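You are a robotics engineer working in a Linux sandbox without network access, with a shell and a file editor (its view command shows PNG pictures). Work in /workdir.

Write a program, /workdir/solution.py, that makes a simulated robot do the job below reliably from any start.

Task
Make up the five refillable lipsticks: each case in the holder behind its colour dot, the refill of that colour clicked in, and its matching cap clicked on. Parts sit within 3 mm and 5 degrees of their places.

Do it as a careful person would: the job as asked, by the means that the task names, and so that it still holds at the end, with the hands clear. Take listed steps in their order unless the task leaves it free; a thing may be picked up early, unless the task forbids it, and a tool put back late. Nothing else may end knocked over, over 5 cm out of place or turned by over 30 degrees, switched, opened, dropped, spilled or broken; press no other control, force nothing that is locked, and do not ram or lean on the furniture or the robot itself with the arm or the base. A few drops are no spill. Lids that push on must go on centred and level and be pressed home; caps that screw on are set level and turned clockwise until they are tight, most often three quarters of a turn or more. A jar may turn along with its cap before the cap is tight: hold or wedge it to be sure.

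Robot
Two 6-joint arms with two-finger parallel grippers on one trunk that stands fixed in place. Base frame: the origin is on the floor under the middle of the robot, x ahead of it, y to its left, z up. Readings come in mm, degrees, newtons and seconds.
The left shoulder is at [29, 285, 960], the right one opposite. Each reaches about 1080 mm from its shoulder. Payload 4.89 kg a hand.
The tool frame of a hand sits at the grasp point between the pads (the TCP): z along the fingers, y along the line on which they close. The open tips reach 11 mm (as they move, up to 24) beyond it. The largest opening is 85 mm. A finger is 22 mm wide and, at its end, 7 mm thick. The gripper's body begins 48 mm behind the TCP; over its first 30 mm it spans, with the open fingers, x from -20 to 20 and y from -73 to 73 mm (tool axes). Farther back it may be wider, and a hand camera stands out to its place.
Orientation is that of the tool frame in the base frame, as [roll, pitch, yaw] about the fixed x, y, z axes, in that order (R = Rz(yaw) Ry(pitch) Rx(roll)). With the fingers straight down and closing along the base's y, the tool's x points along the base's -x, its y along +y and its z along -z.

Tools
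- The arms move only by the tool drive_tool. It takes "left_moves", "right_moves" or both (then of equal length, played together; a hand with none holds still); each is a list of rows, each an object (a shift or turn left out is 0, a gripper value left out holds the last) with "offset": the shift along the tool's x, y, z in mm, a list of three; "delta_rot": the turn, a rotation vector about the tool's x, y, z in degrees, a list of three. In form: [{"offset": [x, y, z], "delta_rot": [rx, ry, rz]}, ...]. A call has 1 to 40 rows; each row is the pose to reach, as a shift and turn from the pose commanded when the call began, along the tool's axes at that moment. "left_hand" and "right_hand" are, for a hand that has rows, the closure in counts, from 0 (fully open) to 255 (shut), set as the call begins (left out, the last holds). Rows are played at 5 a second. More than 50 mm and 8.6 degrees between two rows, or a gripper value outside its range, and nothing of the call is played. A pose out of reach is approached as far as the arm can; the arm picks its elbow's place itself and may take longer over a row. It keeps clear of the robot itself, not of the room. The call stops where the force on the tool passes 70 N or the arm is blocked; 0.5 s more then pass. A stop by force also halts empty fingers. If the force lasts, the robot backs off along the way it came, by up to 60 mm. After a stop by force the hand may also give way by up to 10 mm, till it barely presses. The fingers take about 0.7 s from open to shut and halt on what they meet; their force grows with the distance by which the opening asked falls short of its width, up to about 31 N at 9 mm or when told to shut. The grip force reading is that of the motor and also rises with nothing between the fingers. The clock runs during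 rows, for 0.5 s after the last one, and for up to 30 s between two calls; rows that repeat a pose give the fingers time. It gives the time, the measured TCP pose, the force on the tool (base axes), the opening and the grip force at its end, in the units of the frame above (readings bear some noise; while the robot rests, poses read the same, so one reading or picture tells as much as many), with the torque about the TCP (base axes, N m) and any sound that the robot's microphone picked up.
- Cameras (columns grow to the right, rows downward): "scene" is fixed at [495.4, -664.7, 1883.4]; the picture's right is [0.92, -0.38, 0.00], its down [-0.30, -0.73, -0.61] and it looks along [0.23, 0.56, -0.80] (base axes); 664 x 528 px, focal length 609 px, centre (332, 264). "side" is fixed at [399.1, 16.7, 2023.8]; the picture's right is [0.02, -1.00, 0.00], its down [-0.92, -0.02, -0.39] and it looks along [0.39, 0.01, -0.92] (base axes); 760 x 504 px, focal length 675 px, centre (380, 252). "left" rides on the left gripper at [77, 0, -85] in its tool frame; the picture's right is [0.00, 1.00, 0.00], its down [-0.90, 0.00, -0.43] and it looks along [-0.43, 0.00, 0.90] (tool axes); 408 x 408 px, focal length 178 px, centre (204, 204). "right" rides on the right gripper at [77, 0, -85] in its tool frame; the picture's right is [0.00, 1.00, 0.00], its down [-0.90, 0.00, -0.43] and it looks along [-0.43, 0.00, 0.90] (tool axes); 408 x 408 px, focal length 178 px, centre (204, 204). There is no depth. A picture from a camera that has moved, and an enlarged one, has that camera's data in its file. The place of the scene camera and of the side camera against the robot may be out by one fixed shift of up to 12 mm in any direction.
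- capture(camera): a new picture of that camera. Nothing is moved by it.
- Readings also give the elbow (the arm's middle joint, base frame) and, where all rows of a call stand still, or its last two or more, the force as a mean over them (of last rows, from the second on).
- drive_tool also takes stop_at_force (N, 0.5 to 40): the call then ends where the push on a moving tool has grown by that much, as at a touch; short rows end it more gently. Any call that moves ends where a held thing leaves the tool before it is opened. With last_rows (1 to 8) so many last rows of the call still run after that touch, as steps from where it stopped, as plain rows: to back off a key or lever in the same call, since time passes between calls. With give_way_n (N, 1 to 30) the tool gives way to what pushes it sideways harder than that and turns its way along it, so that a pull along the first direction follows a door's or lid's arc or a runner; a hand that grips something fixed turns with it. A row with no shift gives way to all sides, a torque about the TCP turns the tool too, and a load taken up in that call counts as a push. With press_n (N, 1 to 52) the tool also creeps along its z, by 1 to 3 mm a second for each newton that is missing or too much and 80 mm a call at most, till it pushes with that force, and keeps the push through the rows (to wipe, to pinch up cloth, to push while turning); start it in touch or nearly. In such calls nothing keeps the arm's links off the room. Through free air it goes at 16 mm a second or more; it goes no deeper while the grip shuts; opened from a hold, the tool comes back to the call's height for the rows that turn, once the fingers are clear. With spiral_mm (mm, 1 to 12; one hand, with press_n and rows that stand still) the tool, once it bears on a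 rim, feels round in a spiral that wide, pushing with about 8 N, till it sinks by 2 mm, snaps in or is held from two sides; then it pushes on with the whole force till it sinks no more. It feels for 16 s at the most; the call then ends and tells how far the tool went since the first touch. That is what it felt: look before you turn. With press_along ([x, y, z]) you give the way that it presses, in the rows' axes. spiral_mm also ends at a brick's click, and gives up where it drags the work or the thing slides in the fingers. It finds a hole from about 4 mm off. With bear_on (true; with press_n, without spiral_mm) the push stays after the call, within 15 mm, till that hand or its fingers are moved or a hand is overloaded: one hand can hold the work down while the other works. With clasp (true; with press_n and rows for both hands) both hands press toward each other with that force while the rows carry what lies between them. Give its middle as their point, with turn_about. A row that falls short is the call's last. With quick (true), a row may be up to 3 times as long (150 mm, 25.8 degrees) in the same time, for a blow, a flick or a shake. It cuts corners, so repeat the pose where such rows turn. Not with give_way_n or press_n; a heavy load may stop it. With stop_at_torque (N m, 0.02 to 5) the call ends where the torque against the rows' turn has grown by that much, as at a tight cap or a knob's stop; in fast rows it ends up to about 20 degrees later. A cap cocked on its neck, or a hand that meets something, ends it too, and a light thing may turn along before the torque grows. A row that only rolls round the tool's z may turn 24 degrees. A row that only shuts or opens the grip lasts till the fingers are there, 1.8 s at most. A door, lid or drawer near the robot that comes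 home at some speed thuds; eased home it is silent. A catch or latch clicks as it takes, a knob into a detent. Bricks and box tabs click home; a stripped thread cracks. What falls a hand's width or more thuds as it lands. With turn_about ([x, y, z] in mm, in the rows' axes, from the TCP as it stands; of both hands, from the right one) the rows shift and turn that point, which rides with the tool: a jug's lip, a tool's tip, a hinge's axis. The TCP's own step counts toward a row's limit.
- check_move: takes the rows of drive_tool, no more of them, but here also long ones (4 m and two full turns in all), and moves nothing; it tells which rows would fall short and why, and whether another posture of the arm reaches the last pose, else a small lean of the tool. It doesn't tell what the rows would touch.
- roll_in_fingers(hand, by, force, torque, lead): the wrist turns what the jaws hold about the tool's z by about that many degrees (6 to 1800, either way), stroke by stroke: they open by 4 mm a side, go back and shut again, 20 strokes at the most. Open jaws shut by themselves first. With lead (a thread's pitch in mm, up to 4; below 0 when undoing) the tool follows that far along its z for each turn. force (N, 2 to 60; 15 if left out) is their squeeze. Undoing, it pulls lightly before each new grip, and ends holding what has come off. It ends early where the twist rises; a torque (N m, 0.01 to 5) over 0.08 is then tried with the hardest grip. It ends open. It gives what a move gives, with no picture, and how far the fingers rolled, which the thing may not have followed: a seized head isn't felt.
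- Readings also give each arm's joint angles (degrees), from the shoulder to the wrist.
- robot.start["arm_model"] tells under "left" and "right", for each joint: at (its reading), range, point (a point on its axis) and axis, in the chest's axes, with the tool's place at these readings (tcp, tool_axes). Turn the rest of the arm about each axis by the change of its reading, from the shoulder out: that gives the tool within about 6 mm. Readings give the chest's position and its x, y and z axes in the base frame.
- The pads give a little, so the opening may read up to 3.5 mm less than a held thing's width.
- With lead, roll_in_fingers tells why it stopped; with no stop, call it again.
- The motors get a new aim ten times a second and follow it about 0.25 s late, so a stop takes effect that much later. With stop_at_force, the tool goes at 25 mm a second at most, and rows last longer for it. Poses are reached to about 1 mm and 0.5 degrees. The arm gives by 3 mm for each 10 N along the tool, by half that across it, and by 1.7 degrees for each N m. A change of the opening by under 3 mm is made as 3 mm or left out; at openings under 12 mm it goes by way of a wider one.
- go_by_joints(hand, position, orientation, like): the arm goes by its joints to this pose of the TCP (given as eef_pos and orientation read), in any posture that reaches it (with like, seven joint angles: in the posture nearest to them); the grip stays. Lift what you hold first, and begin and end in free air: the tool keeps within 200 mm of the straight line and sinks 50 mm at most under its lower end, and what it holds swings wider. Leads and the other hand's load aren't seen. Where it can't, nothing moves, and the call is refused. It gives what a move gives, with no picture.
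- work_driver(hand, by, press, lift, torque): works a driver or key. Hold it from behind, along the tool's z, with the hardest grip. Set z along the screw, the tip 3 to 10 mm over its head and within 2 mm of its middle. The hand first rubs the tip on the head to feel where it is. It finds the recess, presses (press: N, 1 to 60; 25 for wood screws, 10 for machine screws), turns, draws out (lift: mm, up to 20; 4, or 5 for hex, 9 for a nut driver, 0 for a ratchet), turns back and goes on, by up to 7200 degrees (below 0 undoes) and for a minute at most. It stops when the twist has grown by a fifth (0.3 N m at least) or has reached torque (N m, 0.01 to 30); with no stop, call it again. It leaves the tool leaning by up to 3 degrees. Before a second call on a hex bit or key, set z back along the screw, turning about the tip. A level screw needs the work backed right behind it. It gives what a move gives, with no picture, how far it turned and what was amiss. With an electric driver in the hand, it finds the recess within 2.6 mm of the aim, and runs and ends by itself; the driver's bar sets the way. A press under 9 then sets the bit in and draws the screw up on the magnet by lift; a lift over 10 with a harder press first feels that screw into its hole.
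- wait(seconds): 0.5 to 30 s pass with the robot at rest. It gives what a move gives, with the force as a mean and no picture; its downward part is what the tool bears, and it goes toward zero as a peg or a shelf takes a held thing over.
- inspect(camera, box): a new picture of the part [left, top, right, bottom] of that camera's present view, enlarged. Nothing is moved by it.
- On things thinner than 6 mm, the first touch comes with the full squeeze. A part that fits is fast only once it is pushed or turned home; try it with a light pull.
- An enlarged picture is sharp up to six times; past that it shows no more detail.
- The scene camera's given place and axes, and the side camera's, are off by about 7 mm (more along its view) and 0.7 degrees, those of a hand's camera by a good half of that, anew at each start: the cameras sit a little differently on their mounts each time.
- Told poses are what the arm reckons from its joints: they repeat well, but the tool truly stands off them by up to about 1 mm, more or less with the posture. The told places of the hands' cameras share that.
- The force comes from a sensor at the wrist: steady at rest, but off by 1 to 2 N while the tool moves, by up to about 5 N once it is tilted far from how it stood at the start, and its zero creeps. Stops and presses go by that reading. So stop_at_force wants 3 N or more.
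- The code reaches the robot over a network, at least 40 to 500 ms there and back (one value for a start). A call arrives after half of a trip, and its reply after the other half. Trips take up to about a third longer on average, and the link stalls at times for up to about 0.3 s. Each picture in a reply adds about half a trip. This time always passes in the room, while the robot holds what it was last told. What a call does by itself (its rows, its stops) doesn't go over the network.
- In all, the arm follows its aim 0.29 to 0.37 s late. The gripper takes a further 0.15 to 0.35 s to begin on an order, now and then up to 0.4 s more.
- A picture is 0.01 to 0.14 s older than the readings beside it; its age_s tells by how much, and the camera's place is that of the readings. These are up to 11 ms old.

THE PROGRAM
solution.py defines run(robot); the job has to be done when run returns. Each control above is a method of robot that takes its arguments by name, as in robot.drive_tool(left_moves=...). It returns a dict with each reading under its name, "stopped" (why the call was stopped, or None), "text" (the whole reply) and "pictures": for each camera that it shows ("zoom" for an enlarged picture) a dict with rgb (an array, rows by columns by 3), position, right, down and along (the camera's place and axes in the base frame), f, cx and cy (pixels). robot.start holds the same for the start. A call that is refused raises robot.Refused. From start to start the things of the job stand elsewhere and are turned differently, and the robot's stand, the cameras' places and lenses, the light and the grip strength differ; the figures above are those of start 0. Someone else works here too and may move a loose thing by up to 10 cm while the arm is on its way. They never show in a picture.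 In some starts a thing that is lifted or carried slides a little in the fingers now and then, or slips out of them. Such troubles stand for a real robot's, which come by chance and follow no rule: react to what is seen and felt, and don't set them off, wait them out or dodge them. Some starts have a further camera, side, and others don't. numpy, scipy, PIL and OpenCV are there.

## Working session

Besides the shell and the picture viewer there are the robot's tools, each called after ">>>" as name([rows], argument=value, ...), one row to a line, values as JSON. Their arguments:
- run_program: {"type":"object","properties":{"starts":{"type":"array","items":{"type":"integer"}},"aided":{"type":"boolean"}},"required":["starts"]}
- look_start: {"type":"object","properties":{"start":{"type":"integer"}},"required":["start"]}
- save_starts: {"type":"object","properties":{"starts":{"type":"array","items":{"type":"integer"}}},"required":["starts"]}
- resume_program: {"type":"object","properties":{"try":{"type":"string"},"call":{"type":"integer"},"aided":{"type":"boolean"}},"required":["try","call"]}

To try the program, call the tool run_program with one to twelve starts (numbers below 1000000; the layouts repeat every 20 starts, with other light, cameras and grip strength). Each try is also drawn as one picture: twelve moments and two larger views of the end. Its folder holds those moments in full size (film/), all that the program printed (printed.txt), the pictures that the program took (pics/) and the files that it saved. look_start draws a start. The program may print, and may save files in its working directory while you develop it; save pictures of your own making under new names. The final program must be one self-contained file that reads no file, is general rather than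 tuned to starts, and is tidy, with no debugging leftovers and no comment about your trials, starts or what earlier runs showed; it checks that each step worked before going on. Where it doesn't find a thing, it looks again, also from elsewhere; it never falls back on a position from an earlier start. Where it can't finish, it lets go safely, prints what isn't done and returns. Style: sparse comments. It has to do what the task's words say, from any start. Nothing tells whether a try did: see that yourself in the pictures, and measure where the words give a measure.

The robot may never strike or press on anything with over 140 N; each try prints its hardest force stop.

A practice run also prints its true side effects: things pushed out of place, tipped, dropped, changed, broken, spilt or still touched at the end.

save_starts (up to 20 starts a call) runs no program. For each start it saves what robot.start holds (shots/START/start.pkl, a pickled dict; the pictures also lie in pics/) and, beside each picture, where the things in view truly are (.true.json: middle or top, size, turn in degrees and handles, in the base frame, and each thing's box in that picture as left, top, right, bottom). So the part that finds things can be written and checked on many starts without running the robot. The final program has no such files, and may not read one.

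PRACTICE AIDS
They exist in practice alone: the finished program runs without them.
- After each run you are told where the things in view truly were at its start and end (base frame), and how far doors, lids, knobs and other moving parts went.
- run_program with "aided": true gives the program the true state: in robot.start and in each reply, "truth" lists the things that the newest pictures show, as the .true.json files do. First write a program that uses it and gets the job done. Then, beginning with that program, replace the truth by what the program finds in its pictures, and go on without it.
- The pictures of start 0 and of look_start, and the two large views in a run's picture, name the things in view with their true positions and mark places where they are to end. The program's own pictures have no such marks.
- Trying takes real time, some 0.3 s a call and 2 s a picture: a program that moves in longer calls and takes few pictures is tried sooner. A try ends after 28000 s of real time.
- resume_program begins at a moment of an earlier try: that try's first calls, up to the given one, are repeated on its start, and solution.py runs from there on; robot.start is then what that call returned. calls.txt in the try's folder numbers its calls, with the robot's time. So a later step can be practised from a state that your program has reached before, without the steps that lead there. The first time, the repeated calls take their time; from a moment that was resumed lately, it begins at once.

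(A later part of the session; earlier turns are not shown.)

```bash
cd /workdir && cat src/f_plan.py
```

```text
# Planning

TIPS_AT = {'case': 20, 'refill': 31, 'cap': 24}  # how far from a part's foot the finger tips hold it
MOST_LEAN = {'case': 21, 'refill': 36, 'cap': 21}  # of the hand, while it fits a part
HOVER = 55


@cache
def grasps(kind):
    """Tool poses in a part's frame, each with a cost for a poor hold."""
    rolls = range(0, 360, 15 if kind == 'refill' else 90)
    pitches = [0] + [sign * pitch for pitch in (10, 20, 28, 35, 45, 55, 90, 135) for sign in (1, -1)]
    return [(turn(z=roll) @ shift(z=TIPS_AT[kind]) @ turn(y=pitch) @ DOWN @ shift(z=deeper - TIP),
             3 * abs(deeper - min(abs(pitch) / 10, 6)))
            for roll, pitch, deeper in product(rolls, pitches, (-3, 0, 3, 6)) if deeper <= abs(pitch) / 7]


def heading(arm, point):
    way = point - arm.base
    return np.degrees(np.arctan2(way[1], way[0]))


def strain(arm, tool):
    """Grows as the hand leans, turns its camera away from the robot, or works far from its shoulder."""
    away = abs(wrap(yaw_of(tool @ DOWN) - heading(arm, tool[:3, 3]) / 3))
    return lean_of(tool) + away / 8 + np.linalg.norm(tool[:3, 3] - arm.base) / 40


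class Planner:
    """Finds the next carry for a part: to its seat, or to a spot where it can be taken a better way."""

    def __init__(self, scene, arms, part):
        self.scene, self.arms, self.part = scene, arms, part
        self.obstacles = scene.furniture() + scene.part_solids([part])
        self.checked = {}

    def crowding(self, arm, tool):
        """A cost for the lack of room at the pose and above it, and the opening to use there."""
        key = arm, tool.round(2).tobytes()
        if key not in self.checked:
            self.checked[key] = np.inf, None
            if all(arm.solve(shift(z=z) @ tool, self.scene.table) is not None for z in (HOVER + 12, 0)):
                for margin, extra in ((12, 0), (7, 8)):
                    gap = WIDTH[self.part.kind] + margin
                    room = min(self.scene.hand_clearance(shift(z=z) @ tool, gap, self.obstacles) for z in (0, 20, 45))
                    if room > 1.5:
                        self.checked[key] = min(self.checked[key], (extra + 10 * max(0, 4 - room), gap))
                    if room > 4:
                        break
        return self.checked[key]

    def carry(self, start, targets, most_lean=56):
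        """The best (arm, grasp, target) that takes the part from the start to one of the (target, cost), or None."""
        options = []
        for grasp, poor in grasps(self.part.kind):
            tool = start @ grasp
            if abs(tool[2, 1]) < .15 and lean_of(tool) < 56:
                for target, extra in targets:
                    end = target @ grasp
                    if abs(end[2, 1]) < .15 and lean_of(end) < most_lean:
                        options += [(poor + extra + strain(arm, tool) + 1.2 * strain(arm, end), arm, grasp, target)
                                    for arm in self.arms]
        best, least = None, np.inf
        for cost, arm, grasp, target in sorted(options, key=lambda option: option[0]):
            for T in (start, target):
                if cost < least:
                    cost += self.crowding(arm, T @ grasp)[0]
            if cost < least:
                best, least = (arm, grasp, target), cost
        return best

    def direct(self, start):
        seat = self.scene.seat(self.part)
        if self.part.kind == 'refill':
            seats = [(shift(*seat[:3, 3]) @ turn(z=yaw_of(start) + a), 60 * (a != 0)) for a in range(0, 360, 30)]
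        else:
            seats = [(seat @ turn(z=a), 0) for a in range(0, 360, 90)]
        return self.carry(start, seats, MOST_LEAN[self.part.kind])

    def spots(self, near):
        """Free places on the board, the handiest first."""
        scene, seat = self.scene, self.scene.seat(self.part)[:3, 3]
        spots = place(scene.board, np.vstack([grid([-62], np.arange(-90, 331, 60), [0]), grid([-10], [190, 250, 310], [0])]))
        free = [spot for spot in spots if scene.clearance(ball(spot + 16 * UP, 10), self.obstacles[2:]) > 20]
        return sorted(free, key=lambda spot: np.linalg.norm(spot - near) + 1.5 * np.linalg.norm(spot - seat))[:6]

    def standing(self, spot, turned=0):
        yaw = yaw_of(self.scene.holder) + turned
        return [(shift(*spot) @ turn(z=yaw + a), 0) for a in range(0, 360, 30 if self.part.kind == 'refill' else 90)]

    def lying(self, spot, yaw):
        kind = self.part.kind
        T = shift(*spot + UP * WIDTH[kind] / 2) @ turn(z=yaw) @ turn(y=90) @ shift(z=-LENGTH[kind] / 2)
        clear = self.scene.clearance(place(T, self.part.model.edges[:, :3]), self.obstacles[2:]) > 8
        return [(T @ turn(z=a), 0) for a in range(0, 360, 90) if clear]

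    def staged(self, start):
        spots = self.spots(start[:3, 3])
        useful = [targets for spot in spots if self.direct((targets := self.standing(spot))[0][0])]
        for targets in useful:
            if step := self.carry(start, targets):
                return step
        for spot, yaw in product(spots, (180, 150, 210, 120, 240, 90, 270)):
            targets = self.lying(spot, yaw)
            if targets and any(self.carry(targets[0][0], onward) for onward in useful[:2]):
                if step := self.carry(start, targets):
                    return step
        return None

    def resting_place(self, arm):
        """Where the arm can put down what it holds, as it holds it."""
        options = []
        for rank, spot in enumerate(self.spots(arm.tool[:3, 3])):
            targets = [T for turned in (0, 30, 60) for T, _ in self.standing(spot, turned)]
            targets += [T for yaw in range(0, 360, 30) for T, _ in self.lying(spot, yaw)]
            options += [(strain(arm, T @ inv(arm.hold)) + 3 * rank, T) for T in targets]
        for _, T in sorted(options, key=lambda option: option[0])[:60]:
            if self.crowding(arm, T @ inv(arm.hold))[1]:
                return T
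        return None
```

```bash
cd /workdir && cat src/g_job.py
```

```text
# The job

ENTRY = {'case': 15, 'refill': 22, 'cap': 24}  # how far above its seat a part meets the rim that it has to pass
CLEAR_OF = {'case': 15, 'refill': 22, 'cap': 44}  # and how far above it the part is free of all
MOST_TRIES, MOST_SEARCHES = 8, 9


class Job:
    def __init__(self, robot):
        self.robot = robot
        self.arms = [Arm(robot, side) for side in HANDS]
        self.scene = None

    def travel(self, arm, goal, gap=None):
        for other in self.arms:
            if other is not arm and np.linalg.norm((other.tool - other.parking)[:3, 3]) > 20:
                self.follow(other, other.parking)
        self.follow(arm, goal, gap)

    def follow(self, arm, goal, gap=None):
        """Goes to the goal over whatever stands between, no higher than it has to."""
        scene, start, width = self.scene, arm.tool, max(arm.gap, gap or 0)
        obstacles = scene.furniture() + scene.part_solids([arm.load])

        def free(tool):
            load = arm.load and place(shift(z=-10) @ tool @ arm.hold, arm.load.model.edges[::3, :3])
            return scene.hand_clearance(tool, width, obstacles) > 10 and (load is None or scene.clearance(load, obstacles) > 8)

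        for height in min(start[2, 3], goal[2, 3]) + np.arange(0, 200, 10):
            ends = [shift(z=max(0, height - T[2, 3])) @ T for T in (start, goal)]
            if all(map(free, ends[:1] + arm.line(*ends, step=20))):
                break
        stops = [T for T, end in zip(ends, (start, goal)) if T[2, 3] > end[2, 3]] + [goal]
        if stopped := arm.go(*stops, gap=gap, step=30 if arm.load else 45):
            raise Retry(stopped)

    def look_from(self, arm, target, radius, yaw, lean, slant, distance):
        """Looks at the target from about that side; the pose is drawn toward the shoulder till it is in reach."""
        tool = arm.view_pose(target, yaw, lean, slant, distance)
        inward = unit((arm.base - tool[:3, 3]) * [1, 1, 0])
        obstacles = self.scene.furniture() + self.scene.part_solids()
        while self.scene.hand_clearance(tool, OPEN, obstacles) < 20:
            tool = shift(z=10) @ tool
        for back in range(0, 151, 25):
            goal = shift(*back * inward) @ tool
            if arm.solve(shift(z=20) @ goal, self.scene.table) is not None:
                self.travel(arm, goal, None if arm.load else OPEN)
                return arm.look(ball(target, radius))
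        return None

    def nearest_arm(self, point):
        return min(self.arms, key=lambda arm: np.linalg.norm(arm.base - point))

    def find_kit(self):
        pictures = list(self.robot.start['pictures'].values())
        for _ in range(3):
            board = find_board([View(picture, grey_balance(picture['rgb'])) for picture in pictures])
            if board is not None:
                self.scene = Scene(board)
                return
            for arm in self.arms:
                arm.go(arm.parking @ turn(y=20), gap=OPEN)
            pictures = [self.robot.capture(camera=name)['pictures'][name] for name in ('scene',) + HANDS]
        raise Retry('the kit was not found')

    def find_holder(self, arm, spread):
        scene = self.scene
        for yaw, distance in ((0, 300), (35, 340), (-35, 380)):
            view = self.look_from(arm, scene.holder[:3, 3], 220, yaw, 25, 13, distance)
            holder = view and scene.locate_holder(view, spread)
            if holder is not None:
                return shift(*holder[:3, 3]) @ turn(z=yaw_of(holder))
            spread = 110
        raise Retry('the holder was not found')

    def calibrate(self, arm):
        """Finds how the hand's camera really sits, from several views of the holder; gives the holder's pose."""
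        scene, sightings = self.scene, []
        side = np.sign(arm.base[1])
        marks = MODELS['holder'].edges[::15, :3]
        for yaw, lean, slant in ((0, 35, 15), (0, 0, 5), (60, 0, 10), (130, 0, 10), (120, -25, 10), (0, -10, 10),
                                 (-60, 0, 10), (-70, 25, 15), (60, 25, 15)):
            if len(sightings) >= 7:
                break
            view = self.look_from(arm, place(scene.holder, (0, 25 * side, 0)), 125, yaw * side, lean, slant, 195)
            holder = view and scene.locate_holder(view, 24)
            if holder is not None:
                seen = marks[view.shows(*view.project(place(holder, marks)))]
                sightings.append((view, seen, unit(place(inv(view.camera) @ holder, seen))))
        if len(sightings) < 4:
            raise Retry('the holder was not seen well enough')

        def unpack(x):
            return shift(*x[:3]) @ turn(*x[3:6]), shift(*x[6:9]) @ turn(z=x[9])

        def misfit(x):
            fix, holder = unpack(x)
            errors = [200 * (unit(place(inv(view.told @ fix) @ holder, seen)) - rays) for view, seen, rays in sightings]
            return np.r_[np.vstack(errors).ravel(), x[:3] / 5, x[3:6] * 2]

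        guess = np.r_[np.zeros(6), scene.holder[:3, 3], yaw_of(scene.holder)]
        fit = least_squares(misfit, guess, loss='soft_l1', f_scale=.4)
        trace('calibrate', arm.side, fit.x, fit.fun.std(), len(sightings))
        if np.median(np.abs(fit.fun)) > .6:
            raise Retry('the views of the holder disagree')
        arm.fix, holder = unpack(fit.x)
        views = [view for view, *_ in sightings]
        wood = np.vstack([view.rgb[(view.maps[WOOD] > .5) & (view.raw.max(-1) < 250) & (view.raw.min(-1) > 50)] for view in views])
        arm.cast = arm.cast * np.median(wood / wood[:, 1:2], 0) / WOOD_TINT
        for view in views:
            view.camera = view.told @ arm.fix
            view.balance(arm.cast)
        return holder, views

    def read_dots(self, views):
        dot = Model(2.5).patch(circle(6), 0, UP, COLOUR)
        samples = [tints(views, dot, self.scene.holder @ shift(DOT_X, y)) for y in POCKET_Y]
        trace('dots', samples)
        _, colours = linear_sum_assignment([colour_costs(s) for s in samples])
        self.scene.pockets = {list(PALETTE)[k]: y for k, y in zip(colours, POCKET_Y)}

    def set_up(self):
        self.find_kit()
        scene = self.scene
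        first, second = sorted(self.arms, key=lambda arm: np.linalg.norm(arm.base - scene.holder[:3, 3]))
        for arm in self.arms:
            self.follow(arm, arm.parking, OPEN)
        scene.holder = self.find_holder(first, 48)
        scene.board = scene.holder @ shift(z=-HOLDER_HEIGHT)
        scene.holder, views = self.calibrate(first)
        scene.board = scene.holder @ shift(z=-HOLDER_HEIGHT)
        self.read_dots(views)
        holder, _ = self.calibrate(second)
        second.offset = shift(*(scene.holder - holder)[:3, 3])

    def survey(self, centre, turned=0):
        """Looks over the area about the centre and takes stock of the loose parts in it."""
        arm = self.nearest_arm(centre)
        views = [self.look_from(arm, centre, 175, heading(arm, centre) / 2 + turned + yaw, lean, slant, 260)
                 for yaw, lean, slant in ((35, 25, 13), (0, 0, 8), (-35, 25, 13))]
        trace('views', views)
        if any(views):
            self.scene.take_stock([view for view in views if view], centre, 170)

    def search(self, part):
        """Looks for a part where it was last seen, then farther and farther away."""
        scene, side = self.scene, -1 if part.kind == 'refill' else 1
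        areas = place(scene.board, [(0, 265 * side, 20), (0, 0, 20), (0, -265 * side, 20),
                                    (-200, 0, 0), (-200, 280, 0), (-200, -280, 0), (0, 450 * side, 0)])
        near = areas[0] if part.last_seen is None else np.r_[part.last_seen[:2], areas[0, 2]]
        areas = [near, near] + sorted(areas, key=lambda area: np.linalg.norm(area - near))
        part.searches += 1
        self.survey(areas[part.searches - 1], turned=0 if part.searches == 1 else 40 * (-1) ** part.searches)
        if part.pose is not None:
            part.searches = 0

    def pick(self, arm, part, grasp, gap):
        self.travel(arm, shift(z=HOVER) @ part.pose @ grasp, gap)
        seen = self.scene.refind(arm.look(ball(middle(part.kind, part.pose), 45)), part)
        if seen is None:
            part.lose(part.pose)
            raise Retry(f'the {part} is no longer where it was')
        if part.kind == 'refill' and tilt_of(seen) < 10:
            seen[:3, :3] = part.pose[:3, :3]
        part.pose, tool = seen, seen @ grasp
        arm.go(shift(z=HOVER - 12) @ tool)
        if arm.lower(tool) > 4:
            part.lose(seen)
            raise Retry(f'the fingers met something on their way to the {part}')
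        arm.grip(SHUT)
        trace('gripped', str(part), arm.gap, (arm.tool - tool)[:3, 3])
        if abs(arm.gap - WIDTH[part.kind]) > 2.5:
            arm.grip(gap)
            part.lose(seen)
            raise Retry(f'the {part} was not gripped')
        slack = (inv(tool) @ arm.tool)[:3, 3]
        arm.load, arm.hold, part.pose = part, shift(-slack[0], 0, -slack[2]) @ inv(grasp), None

    def aim(self, arm, target, height, seated):
        """Hovers with the held part over the target and sights both; gives the tool pose that joins them."""
        scene, part = self.scene, arm.load
        for _ in range(4):
            self.travel(arm, shift(z=height + 22) @ target @ inv(arm.hold))
            view = arm.look(np.vstack([ball(middle(part.kind, arm.tool @ arm.hold), 40), ball(target[:3, 3] + 15 * UP, 60)]))
            hold = scene.track(view, part, arm.hold)
            if hold is None:
                raise Retry(f'the {part} is not seen in the fingers')
            swung, arm.hold = np.linalg.norm(rotvec(hold @ inv(arm.hold))), hold
            seen = target
            if seated:
                view.fingers = np.minimum(view.fingers, view.render(part.model.at(view.tool @ hold)))
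                holder, before = scene.locate_holder(view, 6), scene.holder
                if holder is None or np.linalg.norm((holder - before)[:3, 3]) > 4:
                    scene.move_holder(self.find_holder(arm, 110))
                    target = scene.holder @ inv(before) @ target
                    continue
                seen = shift(*place(holder @ inv(before), target[:3, 3])) @ turn(z=yaw_of(holder) - yaw_of(before) + yaw_of(target))
            tool = seen @ inv(hold)
            if swung < 4:
                return tool
            if Planner(scene, self.arms, part).crowding(arm, tool)[1] is None:
                break
        raise Retry(f'the {part} could not be lined up')

    def insert(self, arm, seat):
        """Lowers the held part into its seat; gives whether it got there."""
        kind = arm.load.kind
        tool = self.aim(arm, seat, CLEAR_OF[kind], True)
        arm.go(shift(z=CLEAR_OF[kind] + 6) @ tool)
        arm.heard = ''
        short = arm.lower(shift(z=-2) @ tool) - 2
        trace('lowered', kind, short, (arm.tool - tool)[:2, 3])
        if 4 < short < ENTRY[kind] + 4:
            arm.press(8, spiral_mm=3)
            short = (arm.tool - tool)[2, 3]
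            trace('spiral', kind, short, (arm.tool - tool)[:2, 3])
        if short > 4:
            arm.rise(CLEAR_OF[kind] + 22 - short)
        return short <= 4

    def press_home(self, arm):
        if arm.load.kind == 'case':
            arm.press(6)
            return True
        for force in (15, 18, 22):
            if 'snap' not in arm.heard:
                before = arm.tool
                arm.press(force)
                trace('pressed', force, arm.heard, (arm.tool - before)[:3, 3])
        return 'snap' in arm.heard

    def let_go(self, arm):
        part, arm.load = arm.load, None
        part.pose = arm.tool @ arm.hold
        gap = Planner(self.scene, self.arms, part).crowding(arm, shift(z=2) @ arm.tool)[1]
        arm.grip(gap or WIDTH[part.kind] + 7)
        trace('opened', (arm.tool @ arm.hold - part.pose)[:3, 3])
        arm.rise(HOVER)

    def set_down(self, arm, target):
        part = arm.load
        tool = self.aim(arm, target, 0, False)
        arm.go(shift(z=8) @ tool)
        short = arm.lower(shift(z=-4) @ tool, 3.5) - 4
        trace('set down', str(part), short)
        self.let_go(arm)
        part.pose = target
        if short > 4:
            part.lose(target)

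    def confirm(self, view, part):
        """Whether the view shows the part in its seat."""
        seat = self.scene.seat(part)
        part.pose = seat
        seen = self.scene.refind(view, part, SEATED)
        return seen is not None and np.linalg.norm(middle(part.kind, seen) - middle(part.kind, seat)) < 3 and tilt_of(seen) < 5

    def move(self, planner, arm, grasp, target):
        scene, part = self.scene, planner.part
        seat, start = scene.seat(part), part.pose
        trace('MOVE', str(part), arm.side, 'lean', round(lean_of(start @ grasp)), round(lean_of(target @ grasp)), 'yaw', round(yaw_of(start @ grasp @ DOWN)), round(yaw_of(target @ grasp @ DOWN)), 'to', target[:3, 3].round(), round(tilt_of(target)))
        part.tries += 1
        self.pick(arm, part, grasp, planner.crowding(arm, start @ grasp)[1])
        arm.heard = ''
        if np.linalg.norm((start - seat)[:3, 3]) > 4:
            arm.rise(max(scene.ground(start[:3, 3]) - start[2, 3], 0) + 25)
            if np.linalg.norm((target - seat)[:3, 3]) > 1:
                return self.set_down(arm, target)
            relative = inv(scene.holder) @ target
            if not any(self.insert(arm, scene.holder @ relative) for _ in range(3)):
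                raise Retry(f'the {part} did not go in')
        home = self.press_home(arm)
        self.let_go(arm)
        if not self.confirm(arm.look(ball(middle(part.kind, scene.seat(part)), 45)), part):
            part.lose(part.pose)
            raise Retry(f'the {part} is not in its seat')
        part.fitted = home

    def advance(self, parts):
        for part in parts:
            if part.pose is None:
                return self.search(part)
        planners = [Planner(self.scene, self.arms, part) for part in sorted(parts, key=lambda part: tilt_of(part.pose) > 20)]
        for plan, planner in product((Planner.direct, Planner.staged), planners):
            if step := plan(planner, planner.part.pose):
                return self.move(planner, *step)
        for part in parts:
            part.tries += MOST_TRIES // 2
            part.lose(part.pose)
        raise Retry('no way was found to take the remaining parts')

    def free_hands(self):
        """Puts down whatever is held, gently, and lifts the hands out of the work."""
        for arm in self.arms:
            with suppress(Retry):
                if arm.load and (target := Planner(self.scene, self.arms, arm.load).resting_place(arm)) is not None:
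                    self.travel(arm, shift(z=25) @ target @ inv(arm.hold))
            with suppress(Retry):
                if part := arm.load:
                    arm.lower(shift(z=self.scene.table + TIP - arm.tool[2, 3]) @ arm.tool, 3.5)
                    self.let_go(arm)
                    part.lose(part.pose)
            with suppress(Retry):
                if arm.tool[2, 3] < self.scene.board[2, 3] + 130:
                    arm.rise(HOVER)

    def pending(self, kind):
        parts = self.scene.parts
        return [part for part in parts.values() if part.kind == kind and not part.fitted
                and part.tries < MOST_TRIES and part.searches < MOST_SEARCHES
                and all(parts[earlier, part.colour].fitted for earlier in KINDS[:KINDS.index(kind)])]

    def check(self):
        """Looks once more at the topmost part of each lipstick."""
        scene = self.scene
        arm = self.nearest_arm(scene.holder[:3, 3])
        scene.move_holder(self.find_holder(arm, 24))
        doubtful = [stack[-1] for colour in PALETTE
                    if (stack := [scene.parts[kind, colour] for kind in KINDS if scene.parts[kind, colour].fitted])]
        for yaw in (0, 30, -30):
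            if doubtful and (view := self.look_from(arm, scene.holder[:3, 3] + 35 * UP, 130, yaw, 25, 15, 210)):
                doubtful = [part for part in doubtful if not self.confirm(view, part)]
        for part in doubtful:
            part.lose(part.pose)

    def attempt(self, step, *arguments):
        try:
            step(*arguments)
        except Retry as trouble:
            print('Trouble:', trouble)
            if self.scene:
                self.free_hands()
            return False
        return True

    def work(self):
        if not any(self.attempt(self.set_up) for _ in range(3)):
            return ['the kit could not be located']
        for y in (-265, 265):
            self.attempt(self.survey, place(self.scene.board, (0, y, 20)))
        for _ in range(3):
            for kind in KINDS:
                while parts := self.pending(kind):
                    self.attempt(self.advance, parts)
            self.attempt(self.check)
            if not any(map(self.pending, KINDS)):
                break
        for arm in self.arms:
            self.attempt(self.follow, arm, arm.parking, OPEN)
        return [f'the {part} is not fitted' for part in self.scene.parts.values() if not part.fitted]


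def trace(*what):
    pass


def run(robot):
    undone = Job(robot).work()
    print('Not done: ' + '; '.join(undone) if undone else 'All five lipsticks are made up.')
```

```bash
cd /workdir && cat replay.py dbg.py; ls runs; ls runs/013_start1 | head; wc runs/013_*/dev.txt
```

```text
import sys, pickle, glob
sys.path.insert(0,'/workdir')
import lip
from dbg import *
def load(run):
    f=open(f'/workdir/runs/{run}/rec.pkl','rb'); out=[]
    while True:
        try: out.append(pickle.load(f))
        except EOFError: return out
class End(Exception): pass
class Replay:
    class Refused(Exception): pass
    def __init__(self, run):
        self.rec=load(run); self.start=self.rec[0][2]; self.n=0
    def __getattr__(self,name):
        def call(**kw):
            self.n+=1
            if self.n>=len(self.rec): raise End()
            nm,k,r=self.rec[self.n]
            assert nm==name,(self.n,nm,name)
            return r
        return call
def truth_of(start):
    out={}
    for f in glob.glob(f'/workdir/shots/{start%20}/pics/*.true.json'):
        for t in json.load(open(f))['things']:
            if 'lipstick' in t['name']: out[t['name']]=t
    return out
import sys,pickle,json,glob,time; sys.path.insert(0,'/workdir')
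from lip import *
from PIL import Image
np.set_printoptions(precision=2,suppress=True,linewidth=170)
def draw(view,items,scale=2,solids=()):
    im=cv2.resize(np.ascontiguousarray(view.raw),None,fx=scale,fy=scale,interpolation=cv2.INTER_CUBIC)
    for model,T in items:
        e=edge_evidence(view,model,T,1)
        if e:
            for u,v in (view.project(e[0])[0]+.5)*scale-.5: cv2.circle(im,(int(u*16),int(v*16)),16,(0,255,0),-1,cv2.LINE_AA,4)
    for s in solids:
        px,d=view.project(s.corners)
        if d.min()>5: cv2.polylines(im,[cv2.convexHull(((px+.5)*scale).astype(np.int32))],True,(0,255,255),1)
    return im
def sheet(ims,cols,name='/workdir/v/a.png'):
    ims=list(ims)+[ims[0]*0]*(-len(ims)%cols)
    Image.fromarray(np.vstack([np.hstack(ims[i:i+cols]) for i in range(0,len(ims),cols)])).save(name)
def oldfix(s,h):
    z=pickle.load(open('/workdir/v/cal004.pkl','rb'))[s,h]
    return shift(*z[:3])@turn(*-z[3:6])
002_start0
003_start0
004_start0
004_start1
004_start8
005_start1
006_start1
007_start1
008_start1
009_start0
010_start10
011_start10
012_start120
012_start123
012_start126
012_start129
012_start134
012_start135
012_start137
012_start139
013_start0
013_start1
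013_start10
013_start17
calls.txt
dev.txt
film
film.png
pics
printed.txt
rec.pkl
solution.py
   442   4955  27606 runs/013_start0/dev.txt
   924  10249  59542 runs/013_start1/dev.txt
   598   6674  37268 runs/013_start10/dev.txt
   285   3149  17857 runs/013_start17/dev.txt
  2249  25027 142273 total
```

```bash
cd /workdir && cut -c1-170 runs/013_start17/dev.txt | sed -n 35,260p
```

```text
[51 96s] gripped red case 23.2 [-0.48 -0.26  0.22]
[52 97s]       TRUE red lipstick case [817.0, 356.0, 811.0] -102.0 0
[53 101s]       TRUE red lipstick case [862.0, 181.0, 835.0] -90.0 0
[54 101s] track red case 69.38 [-0.73 -0.63  1.29] [-0.4  -0.49  0.32]
[54 101s] holder [0.04 0.08 0.11] 0.08 0.79 196 1.0
[55 103s]       TRUE red lipstick case [861.0, 183.0, 820.0] -90.0 1
[56 106s]       TRUE red lipstick case [862.0, 182.0, 798.0] -90.0 0
[56 106s] lowered case -1.36 [ 0.23 -0.25]
[58 109s] opened [-0.02  0.    0.  ]
[60 111s] refind red case 53.87 [-0.14 -0.22 -0.41] [ 0.4  -0.5   0.09]
[60 111s] MOVE pink case left lean 0 0 yaw -4 0 to [862. 135. 783.] 0
[62 113s] refind pink case 57.48 [ 0.36 -0.48 -0.14] [-0.02 -0.1  -1.14]
[65 121s] gripped pink case 22.8 [-0.12  0.27  0.23]
[66 122s]       TRUE pink lipstick case [817.0, 248.0, 811.0] -95.0 0
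[67 126s]       TRUE pink lipstick case [862.0, 135.0, 834.0] -90.0 1
[68 126s] track pink case 66.04 [-0.15 -0.72  1.28] [-0.21  0.05  0.19]
[68 126s] holder [-0.18  0.03  0.56] 0.05 0.69 236 0.99
[69 127s]       TRUE pink lipstick case [861.0, 136.0, 821.0] -90.0 1
[70 131s]       TRUE pink lipstick case [862.0, 136.0, 798.0] -90.0 1
[70 131s] lowered case -1.4 [ 0.27 -0.55]
[72 134s] opened [0.08 0.   0.  ]
[74 136s] refind pink case 54.69 [-0.44  0.29 -0.2 ] [ 0.45 -0.25  0.07]
[74 136s] MOVE orange case left lean 0 0 yaw 2 0 to [862.  89. 783.] 0
[76 139s] refind orange case 57.94 [-0.15 -0.09 -0.18] [ 0.02 -0.14 -0.11]
[79 148s] gripped orange case 23.2 [0.86 0.37 0.75]
[80 149s]       TRUE orange lipstick case [817.0, 464.0, 811.0] -88.0 0
[81 154s]       TRUE orange lipstick case [860.0, 89.0, 833.0] -90.0 0
[82 154s] track orange case 66.52 [-0.64 -0.72  1.46] [-0.3  -0.23  0.29]
[82 154s] holder [-0.43 -0.02  0.44] 0.04 0.69 234 0.97
[83 155s]       TRUE orange lipstick case [860.0, 90.0, 821.0] -90.0 1
[84 158s]      drive_tool STOP stopped in row 8 (left hand): touch th 
[84 158s]       TRUE orange lipstick case [861.0, 90.0, 813.0] -90.0 1
[84 158s] lowered case 13.14 [0.01 0.03]
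[85 165s]      drive_tool STOP stopped in row 3 (left hand): it sank and bears again, or is held from two sides; the commanded pose is now the measured one 
[85 165s]       TRUE orange lipstick case [862.0, 90.0, 798.0] -90.0 1
[85 165s] spiral case -1.36 [ 0.91 -0.37]
[87 169s] opened [ 0.02 -0.1   0.1 ]
[89 171s] refind orange case 54.12 [-0.16 -0.09 -0.13] [ 0.26 -0.73 -0.33]
[89 171s] MOVE purple case left lean 0 0 yaw 14 0 to [862.  43. 783.] 0
[91 174s] refind purple case 52.33 [ 0.22 -0.32 -0.19] [ 0.06 -0.16 -0.32]
[94 182s] gripped purple case 22.8 [-0.3   0.58 -0.14]
[95 183s]       TRUE purple lipstick case [831.0, 306.0, 811.0] 104.0 0
[96 187s]       TRUE purple lipstick case [862.0, 43.0, 834.0] 90.0 0
[97 187s] track purple case 64.43 [-1.   -0.63  1.14] [-0.43 -0.31  0.3 ]
[97 187s] holder [-1.07 -0.1   0.08] 0.11 0.76 239 0.99
[98 189s]       TRUE purple lipstick case [860.0, 45.0, 820.0] 90.0 1
[99 192s]       TRUE purple lipstick case [861.0, 44.0, 798.0] 90.0 1
[99 192s] lowered case -0.73 [0.52 0.19]
[101 196s] opened [ 0.08  0.08 -0.  ]
[103 197s] refind purple case 54.8 [-0.64 -0.53 -0.2 ] [-0.01 -0.53 -0.01]
[103 197s] MOVE brown case left lean 10 10 yaw 15 0 to [862.  -3. 783.] 0
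[105 200s] refind brown case 55.01 [-0.43  0.05 -0.19] [ 0.07 -0.06  0.85]
[108 209s] gripped brown case 22.8 [ 0.13 -0.08 -0.42]
[109 210s]       TRUE brown lipstick case [817.0, 411.0, 811.0] -74.0 0
[110 215s]       TRUE brown lipstick case [861.0, -3.0, 837.0] -91.0 1
[111 215s] track brown case 62.88 [-1.57 -0.99  1.69] [ 0.3  -0.61  0.  ]
[111 215s] holder [-1.25 -0.09  0.67] 0.15 0.66 182 1.0
[112 217s]       TRUE brown lipstick case [860.0, -1.0, 821.0] -90.0 1
[113 219s]      drive_tool STOP stopped in row 8 (left hand): touch th 
[113 219s]       TRUE brown lipstick case [859.0, -2.0, 813.0] -90.0 1
[113 219s] lowered case 13.16 [-0.13  0.2 ]
[114 225s]      drive_tool STOP stopped in row 3 (left hand): it sank and bears again, or is held from two sides; the commanded pose is now the measured one 
[114 225s]       TRUE brown lipstick case [861.0, -2.0, 798.0] -90.0 1
[114 225s] spiral case -1.74 [1.17 0.4 ]
[116 228s] opened [-0.08  0.   -0.01]
[118 230s] refind brown case 51.09 [-0.45  0.01 -0.09] [-0.3  -0.18 -0.17]
[118 230s] MOVE red refill right lean 28 28 yaw 15 15 to [862. 181. 795.] 0
[121 240s] refind red refill 40.91 [ 0.03 -0.23 -0.04] [ 0.04 -0.01  0.4 ]
[124 248s] gripped red refill 16.0 [-0.06 -0.   -0.37]
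[125 250s]       TRUE red lipstick refill [835.0, -223.0, 845.0] -90.0 0
[126 255s]       TRUE red lipstick refill [861.0, 182.0, 870.0] -90.0 1
[127 255s] track red refill 52.68 [-1.6  -0.8   1.18] [ 0.36 -0.18 -0.17]
[127 255s] holder [-0.71  0.26 -0.54] 0.16 0.77 212 0.95
[128 257s]       TRUE red lipstick refill [860.0, 183.0, 854.0] -90.0 0
[129 261s]      drive_tool STOP stopped in row 16 (right hand): touch  
[129 261s]       TRUE red lipstick refill [860.0, 182.0, 827.0] -90.0 0
[129 261s] lowered refill 0.81 [ 0.56 -0.02]
[130 262s] pressed 15  [ 0.1  0.2 -0.5]
[131 264s] pressed 18  [ 0.5  0.2 -0.2]
[132 265s]      drive_tool   snap
[132 265s] pressed 22 snap [-0.4 -0.1 -1.1]
[133 268s] opened [-0.19 -0.12  0.3 ]
[135 269s] refind red refill 36.06 [ 0.49  1.31 -0.77] [ 0.6  -1.01 -0.02]
[135 269s] MOVE pink refill left lean 20 20 yaw 4 4 to [862. 135. 795.] 0
[138 280s] refind pink refill 38.11 [ 0.2  -0.05  0.01] [ 0.   -0.01 -0.91]
[141 289s] gripped pink refill 16.0 [-0.11  0.1   0.48]
[142 290s]       TRUE pink lipstick refill [879.0, -80.0, 843.0] -90.0 1
[143 294s]       TRUE pink lipstick refill [861.0, 135.0, 871.0] -90.0 1
[144 294s] track pink refill 45.37 [-0.93 -0.48  1.49] [-0.62  0.    0.22]
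[144 294s] holder [-0.84 -0.04  0.02] 0.03 0.79 288 0.94
[145 296s]       TRUE pink lipstick refill [860.0, 136.0, 855.0] -90.0 0
[146 300s]       TRUE pink lipstick refill [860.0, 136.0, 827.0] -90.0 0
[146 300s] lowered refill -0.4 [ 0.07 -0.38]
[147 301s] pressed 15  [-0.2  0.1 -0.5]
[148 303s]      drive_tool   snap
[148 303s] pressed 18 snap [ 0.4  0.  -0.9]
[149 304s] opened [ 0.19  0.3  -0.9 ]
[151 306s] refind pink refill 37.02 [ 0.85 -0.46 -0.77] [-0.31 -1.14 -0.02]
[151 306s] MOVE orange refill right lean 20 20 yaw 14 14 to [862.  89. 795.] 0
[154 314s] refind orange refill 38.61 [ 0.7  -0.28  0.03] [ 0.   -0.01 -0.55]
[157 323s] gripped orange refill 16.0 [-0.29  0.72  0.22]
[158 324s]       TRUE orange lipstick refill [879.0, -271.0, 844.0] -90.0 1
[159 329s]       TRUE orange lipstick refill [862.0, 89.0, 871.0] -91.0 1
[160 329s] track orange refill 51.46 [-0.83 -1.15  0.93] [ 0.96  0.02 -0.33]
[160 329s] holder [-0.55  0.21 -0.36] 0.08 0.77 293 0.95
[161 331s]       TRUE orange lipstick refill [860.0, 91.0, 854.0] -90.0 0
[162 335s]       TRUE orange lipstick refill [860.0, 91.0, 827.0] -90.0 0
[162 335s] lowered refill 0.32 [0.45 0.05]
[163 336s] pressed 15  [ 0.5  0.2 -0.4]
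[164 338s]      drive_tool   snap
[164 338s] pressed 18 snap [-0.3 -0.3 -0.9]
[165 340s] opened [-0.1  0.   0.3]
[167 341s] refind orange refill 40.27 [ 0.43  0.78 -0.84] [ 0.11 -0.88 -0.06]
[167 341s] MOVE purple refill right lean 10 10 yaw 4 4 to [862.  43. 795.] 0
[169 346s] refind purple refill 40.05 [ 0.18  0.07 -0.01] [ 0.   -0.02 -0.46]
[172 354s] gripped purple refill 16.0 [-0.37 -0.21 -0.47]
[173 355s]       TRUE purple lipstick refill [879.0, -175.0, 844.0] -90.0 0
[174 358s]       TRUE purple lipstick refill [862.0, 44.0, 869.0] -91.0 1
[175 358s] track purple refill 35.75 [-1.73 -0.26  2.07] [-0.31 -0.22  0.07]
[175 358s] holder [-0.83  0.09 -0.36] 0.08 0.74 287 0.98
[176 360s]       TRUE purple lipstick refill [858.0, 44.0, 856.0] -90.0 0
[177 364s]       TRUE purple lipstick refill [860.0, 44.0, 827.0] -90.0 1
[177 364s] lowered refill -0.51 [0.94 0.18]
[178 366s] pressed 15  [ 0.2  0.3 -0.4]
[179 368s]      drive_tool   snap
[179 368s] pressed 18 snap [ 0.2  0.1 -0.9]
[180 369s] opened [-0.2 -0.4 -0.9]
[182 371s] refind purple refill 33.46 [ 0.64  0.27 -1.39] [-0.29 -0.98  0.03]
[182 371s] MOVE brown refill right lean 10 10 yaw 15 15 to [862.  -3. 795.] 0
[184 375s] refind brown refill 38.51 [ 0.32  0.22 -0.03] [ 0.02 -0.01  0.92]
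[187 383s] gripped brown refill 16.0 [0.2  0.16 0.13]
[188 385s]       TRUE brown lipstick refill [835.0, -127.0, 844.0] -90.0 1
[189 387s]       TRUE brown lipstick refill [862.0, -1.0, 870.0] -91.0 1
[190 387s] track brown refill 38.38 [-1.79 -0.8   2.2 ] [ 0.6   0.29 -0.1 ]
[190 387s] holder [-1.24  0.2  -0.08] 0.1 0.69 213 0.99
[191 388s]       TRUE brown lipstick refill [859.0, -3.0, 856.0] -91.0 1
[192 392s]      drive_tool STOP stopped in row 15 (right hand): touch  
[192 392s]       TRUE brown lipstick refill [859.0, -2.0, 831.0] -90.0 2
[192 392s] lowered refill 3.16 [ 0.35 -0.23]
[193 394s]       TRUE brown lipstick refill [859.0, -2.0, 826.0] -90.0 2
[193 394s] pressed 15  [ 0.3  0.  -4.5]
[194 395s]      drive_tool   snap
[194 395s] pressed 18 snap [ 0.3 -0.1 -1.1]
[195 397s] opened [0.  0.  0.4]
[197 399s] refind brown refill 29.19 [-0.07  0.57 -0.86] [ 0.47 -0.52 -0.08]
[197 399s] MOVE red cap left lean 0 0 yaw 10 0 to [862. 181. 817.] 0
[200 406s] refind red cap 56.89 [ 0.59 -0.04 -0.15] [ 0.09 -0.11 -0.29]
[203 415s] gripped red cap 22.8 [0.45 0.2  0.44]
[204 416s]       TRUE red lipstick cap [897.0, 248.0, 820.0] -80.0 0
[205 419s]       TRUE red lipstick cap [862.0, 180.0, 907.0] -90.0 0
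[206 419s] track red cap 47.01 [-0.6  -0.68  0.46] [-0.16 -0.28  0.03]
[206 419s] holder [-1.07  0.25 -0.17] 0.02 0.68 243 0.95
[207 421s]       TRUE red lipstick cap [861.0, 182.0, 892.0] -90.0 1
[208 427s]       TRUE red lipstick cap [860.0, 182.0, 842.0] -90.0 1
[208 427s] lowered cap -0.05 [-0.03 -0.39]
[209 429s]      drive_tool   snap
[209 429s] pressed 15 snap [ 0.4  0.4 -1.4]
[210 430s] opened [-0.11 -0.   -0.7 ]
[212 432s] refind red cap 64.01 [-1.61  0.52 -0.11] [ 0.23 -0.03  0.18]
[212 432s] MOVE pink cap left lean 0 0 yaw 4 0 to [862. 135. 817.] 0
[214 435s] refind pink cap 60.57 [-0.32  0.37 -0.08] [ 0.02 -0.2  -0.24]
[217 443s] gripped pink cap 22.8 [ 0.24 -0.17  0.1 ]
[218 444s]       TRUE pink lipstick cap [897.0, 411.0, 820.0] -86.0 0
[219 449s]       TRUE pink lipstick cap [863.0, 135.0, 908.0] -90.0 0
[220 449s] track pink cap 41.23 [-0.64 -0.72  0.44] [-0.06 -0.18  0.27]
[220 449s] holder [-1.27  0.32 -0.41] 0.03 0.66 310 0.95
[221 451s]       TRUE pink lipstick cap [860.0, 136.0, 891.0] -90.0 1
[222 457s]       TRUE pink lipstick cap [861.0, 136.0, 842.0] -90.0 1
[222 457s] lowered cap 0.23 [0.6 0.1]
[223 458s]      drive_tool   snap
[223 458s] pressed 15 snap [ 0.4  0.1 -1.4]
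[224 460s] opened [ 0.2 -0.1 -0.5]
[226 462s] refind pink cap 61.06 [-2.07  0.57  0.69] [0.7  1.04 0.52]
[226 462s] MOVE orange cap left lean 0 0 yaw -3 0 to [862.  89. 817.] 0
[228 464s] refind orange cap 50.47 [ 0.3  -0.17 -0.06] [ 0.05 -0.14  0.8 ]
[231 473s] gripped orange cap 22.8 [-0.18 -0.78  0.41]
[232 475s]       TRUE orange lipstick cap [897.0, 301.0, 820.0] -92.0 1
[233 479s]       TRUE orange lipstick cap [862.0, 90.0, 908.0] -90.0 1
[234 479s] track orange cap 42.84 [-0.37 -0.95  0.73] [0.25 0.14 0.11]
[234 479s] holder [-1.06  0.19 -0.45] -0.07 0.67 310 0.97
[235 480s]       TRUE orange lipstick cap [860.0, 90.0, 891.0] -90.0 0
[236 487s]       TRUE orange lipstick cap [860.0, 90.0, 842.0] -90.0 1
[236 487s] lowered cap 0.17 [0.1  0.14]
[237 488s]      drive_tool   snap
[237 488s] pressed 15 snap [ 0.1  0.  -1.5]
[238 490s] opened [ 0.1  0.1 -0.5]
[240 492s] refind orange cap 62.31 [-1.45  0.54 -0.21] [ 0.63 -0.08  0.16]
[240 492s] MOVE purple cap left lean 0 0 yaw -9 0 to [862.  43. 817.] 0
[242 495s] refind purple cap 59.04 [ 0.32 -0.11 -0.12] [-0.03 -0.27  1.3 ]
[245 504s] gripped purple cap 22.8 [ 0.05  0.06 -0.29]
[246 505s]       TRUE purple lipstick cap [897.0, 464.0, 820.0] -98.0 0
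[247 511s]       TRUE purple lipstick cap [861.0, 43.0, 907.0] -90.0 1
[248 511s] track purple cap 46.8 [ 0.06 -0.64  0.86] [-0.19  0.03  0.31]
[248 511s] holder [-0.92  0.19 -0.45] -0.15 0.7 289 0.99
[249 513s]       TRUE purple lipstick cap [860.0, 44.0, 891.0] -90.0 1
[250 517s]      drive_tool STOP stopped in row 18 (left hand): touch t 
[250 517s]       TRUE purple lipstick cap [861.0, 44.0, 862.0] -90.0 1
[250 517s] lowered cap 20.5 [ 0.39 -0.46]
[251 520s]      drive_tool STOP stopped in row 3 (left hand): it sank and bears again, or is held from two sides; the commanded pose is now the measured one snap
[251 520s]       TRUE purple lipstick cap [861.0, 44.0, 841.0] -90.0 1
[251 520s] spiral cap -0.8 [ 0.69 -0.26]
[252 521s] opened [-0.1  -0.08  0.  ]
[254 523s] refind purple cap 68.61 [-0.93 -0.26 -0.71] [-0.01  0.04  0.1 ]
[254 523s] MOVE brown cap left lean 0 0 yaw -43 -120 to [806.  21. 782.] 90
[256 534s] refind brown cap 45.21 [ 0.44 -0.45 -0.26] [-0.02 -0.06  0.04]
[259 542s] gripped brown cap 22.8 [ 0.18 -0.49 -0.16]
[260 544s]       TRUE brown lipstick cap [900.0, 368.0, 806.0] -173.0 90
[261 549s]       TRUE brown lipstick cap [795.0, 0.0, 803.0] 137.0 90
[262 549s] track brown cap 25.05 [ 0.13 -0.61  0.51] [-0.28  0.42  0.44]
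[263 551s]       TRUE brown lipstick cap [794.0, 0.0, 790.0] 48.0 90
[264 553s]      drive_tool STOP stopped in row 8 (left hand): touch th 
[264 553s]       TRUE brown lipstick cap [795.0, -1.0, 781.0] 51.0 90
[264 553s] set down brown cap -1.25
[265 556s] opened [0. 0. 0.]
[266 557s] MOVE brown cap left lean 45 45 yaw -120 0 to [794.  -1. 771.] 0
[268 561s] refind brown cap 28.61 [ 1.   -0.24 -0.1 ] [-0.03  0.02  0.4 ]
[271 570s] gripped brown cap 23.2 [0.29 0.08 0.19]
[272 571s]       TRUE brown lipstick cap [794.0, -1.0, 806.0] -105.0 90
[273 577s]       TRUE brown lipstick cap [793.0, 0.0, 816.0] -180.0 0
[274 577s] track brown cap 14.98 [ 5.01  0.25 -2.92] [-0.24  3.76  0.28]
[275 579s]       TRUE brown lipstick cap [797.0, -1.0, 805.0] -179.0 3
[276 581s]      drive_tool STOP stopped in row 8 (left hand): touch th 
[276 581s]       TRUE brown lipstick cap [797.0, -1.0, 795.0] -180.0 4
[276 581s] set down brown cap -1.0
[277 583s]       TRUE brown lipstick cap [799.0, -1.0, 794.0] 180.0 0
[277 583s] opened [-0.   -0.04 -0.  ]
```

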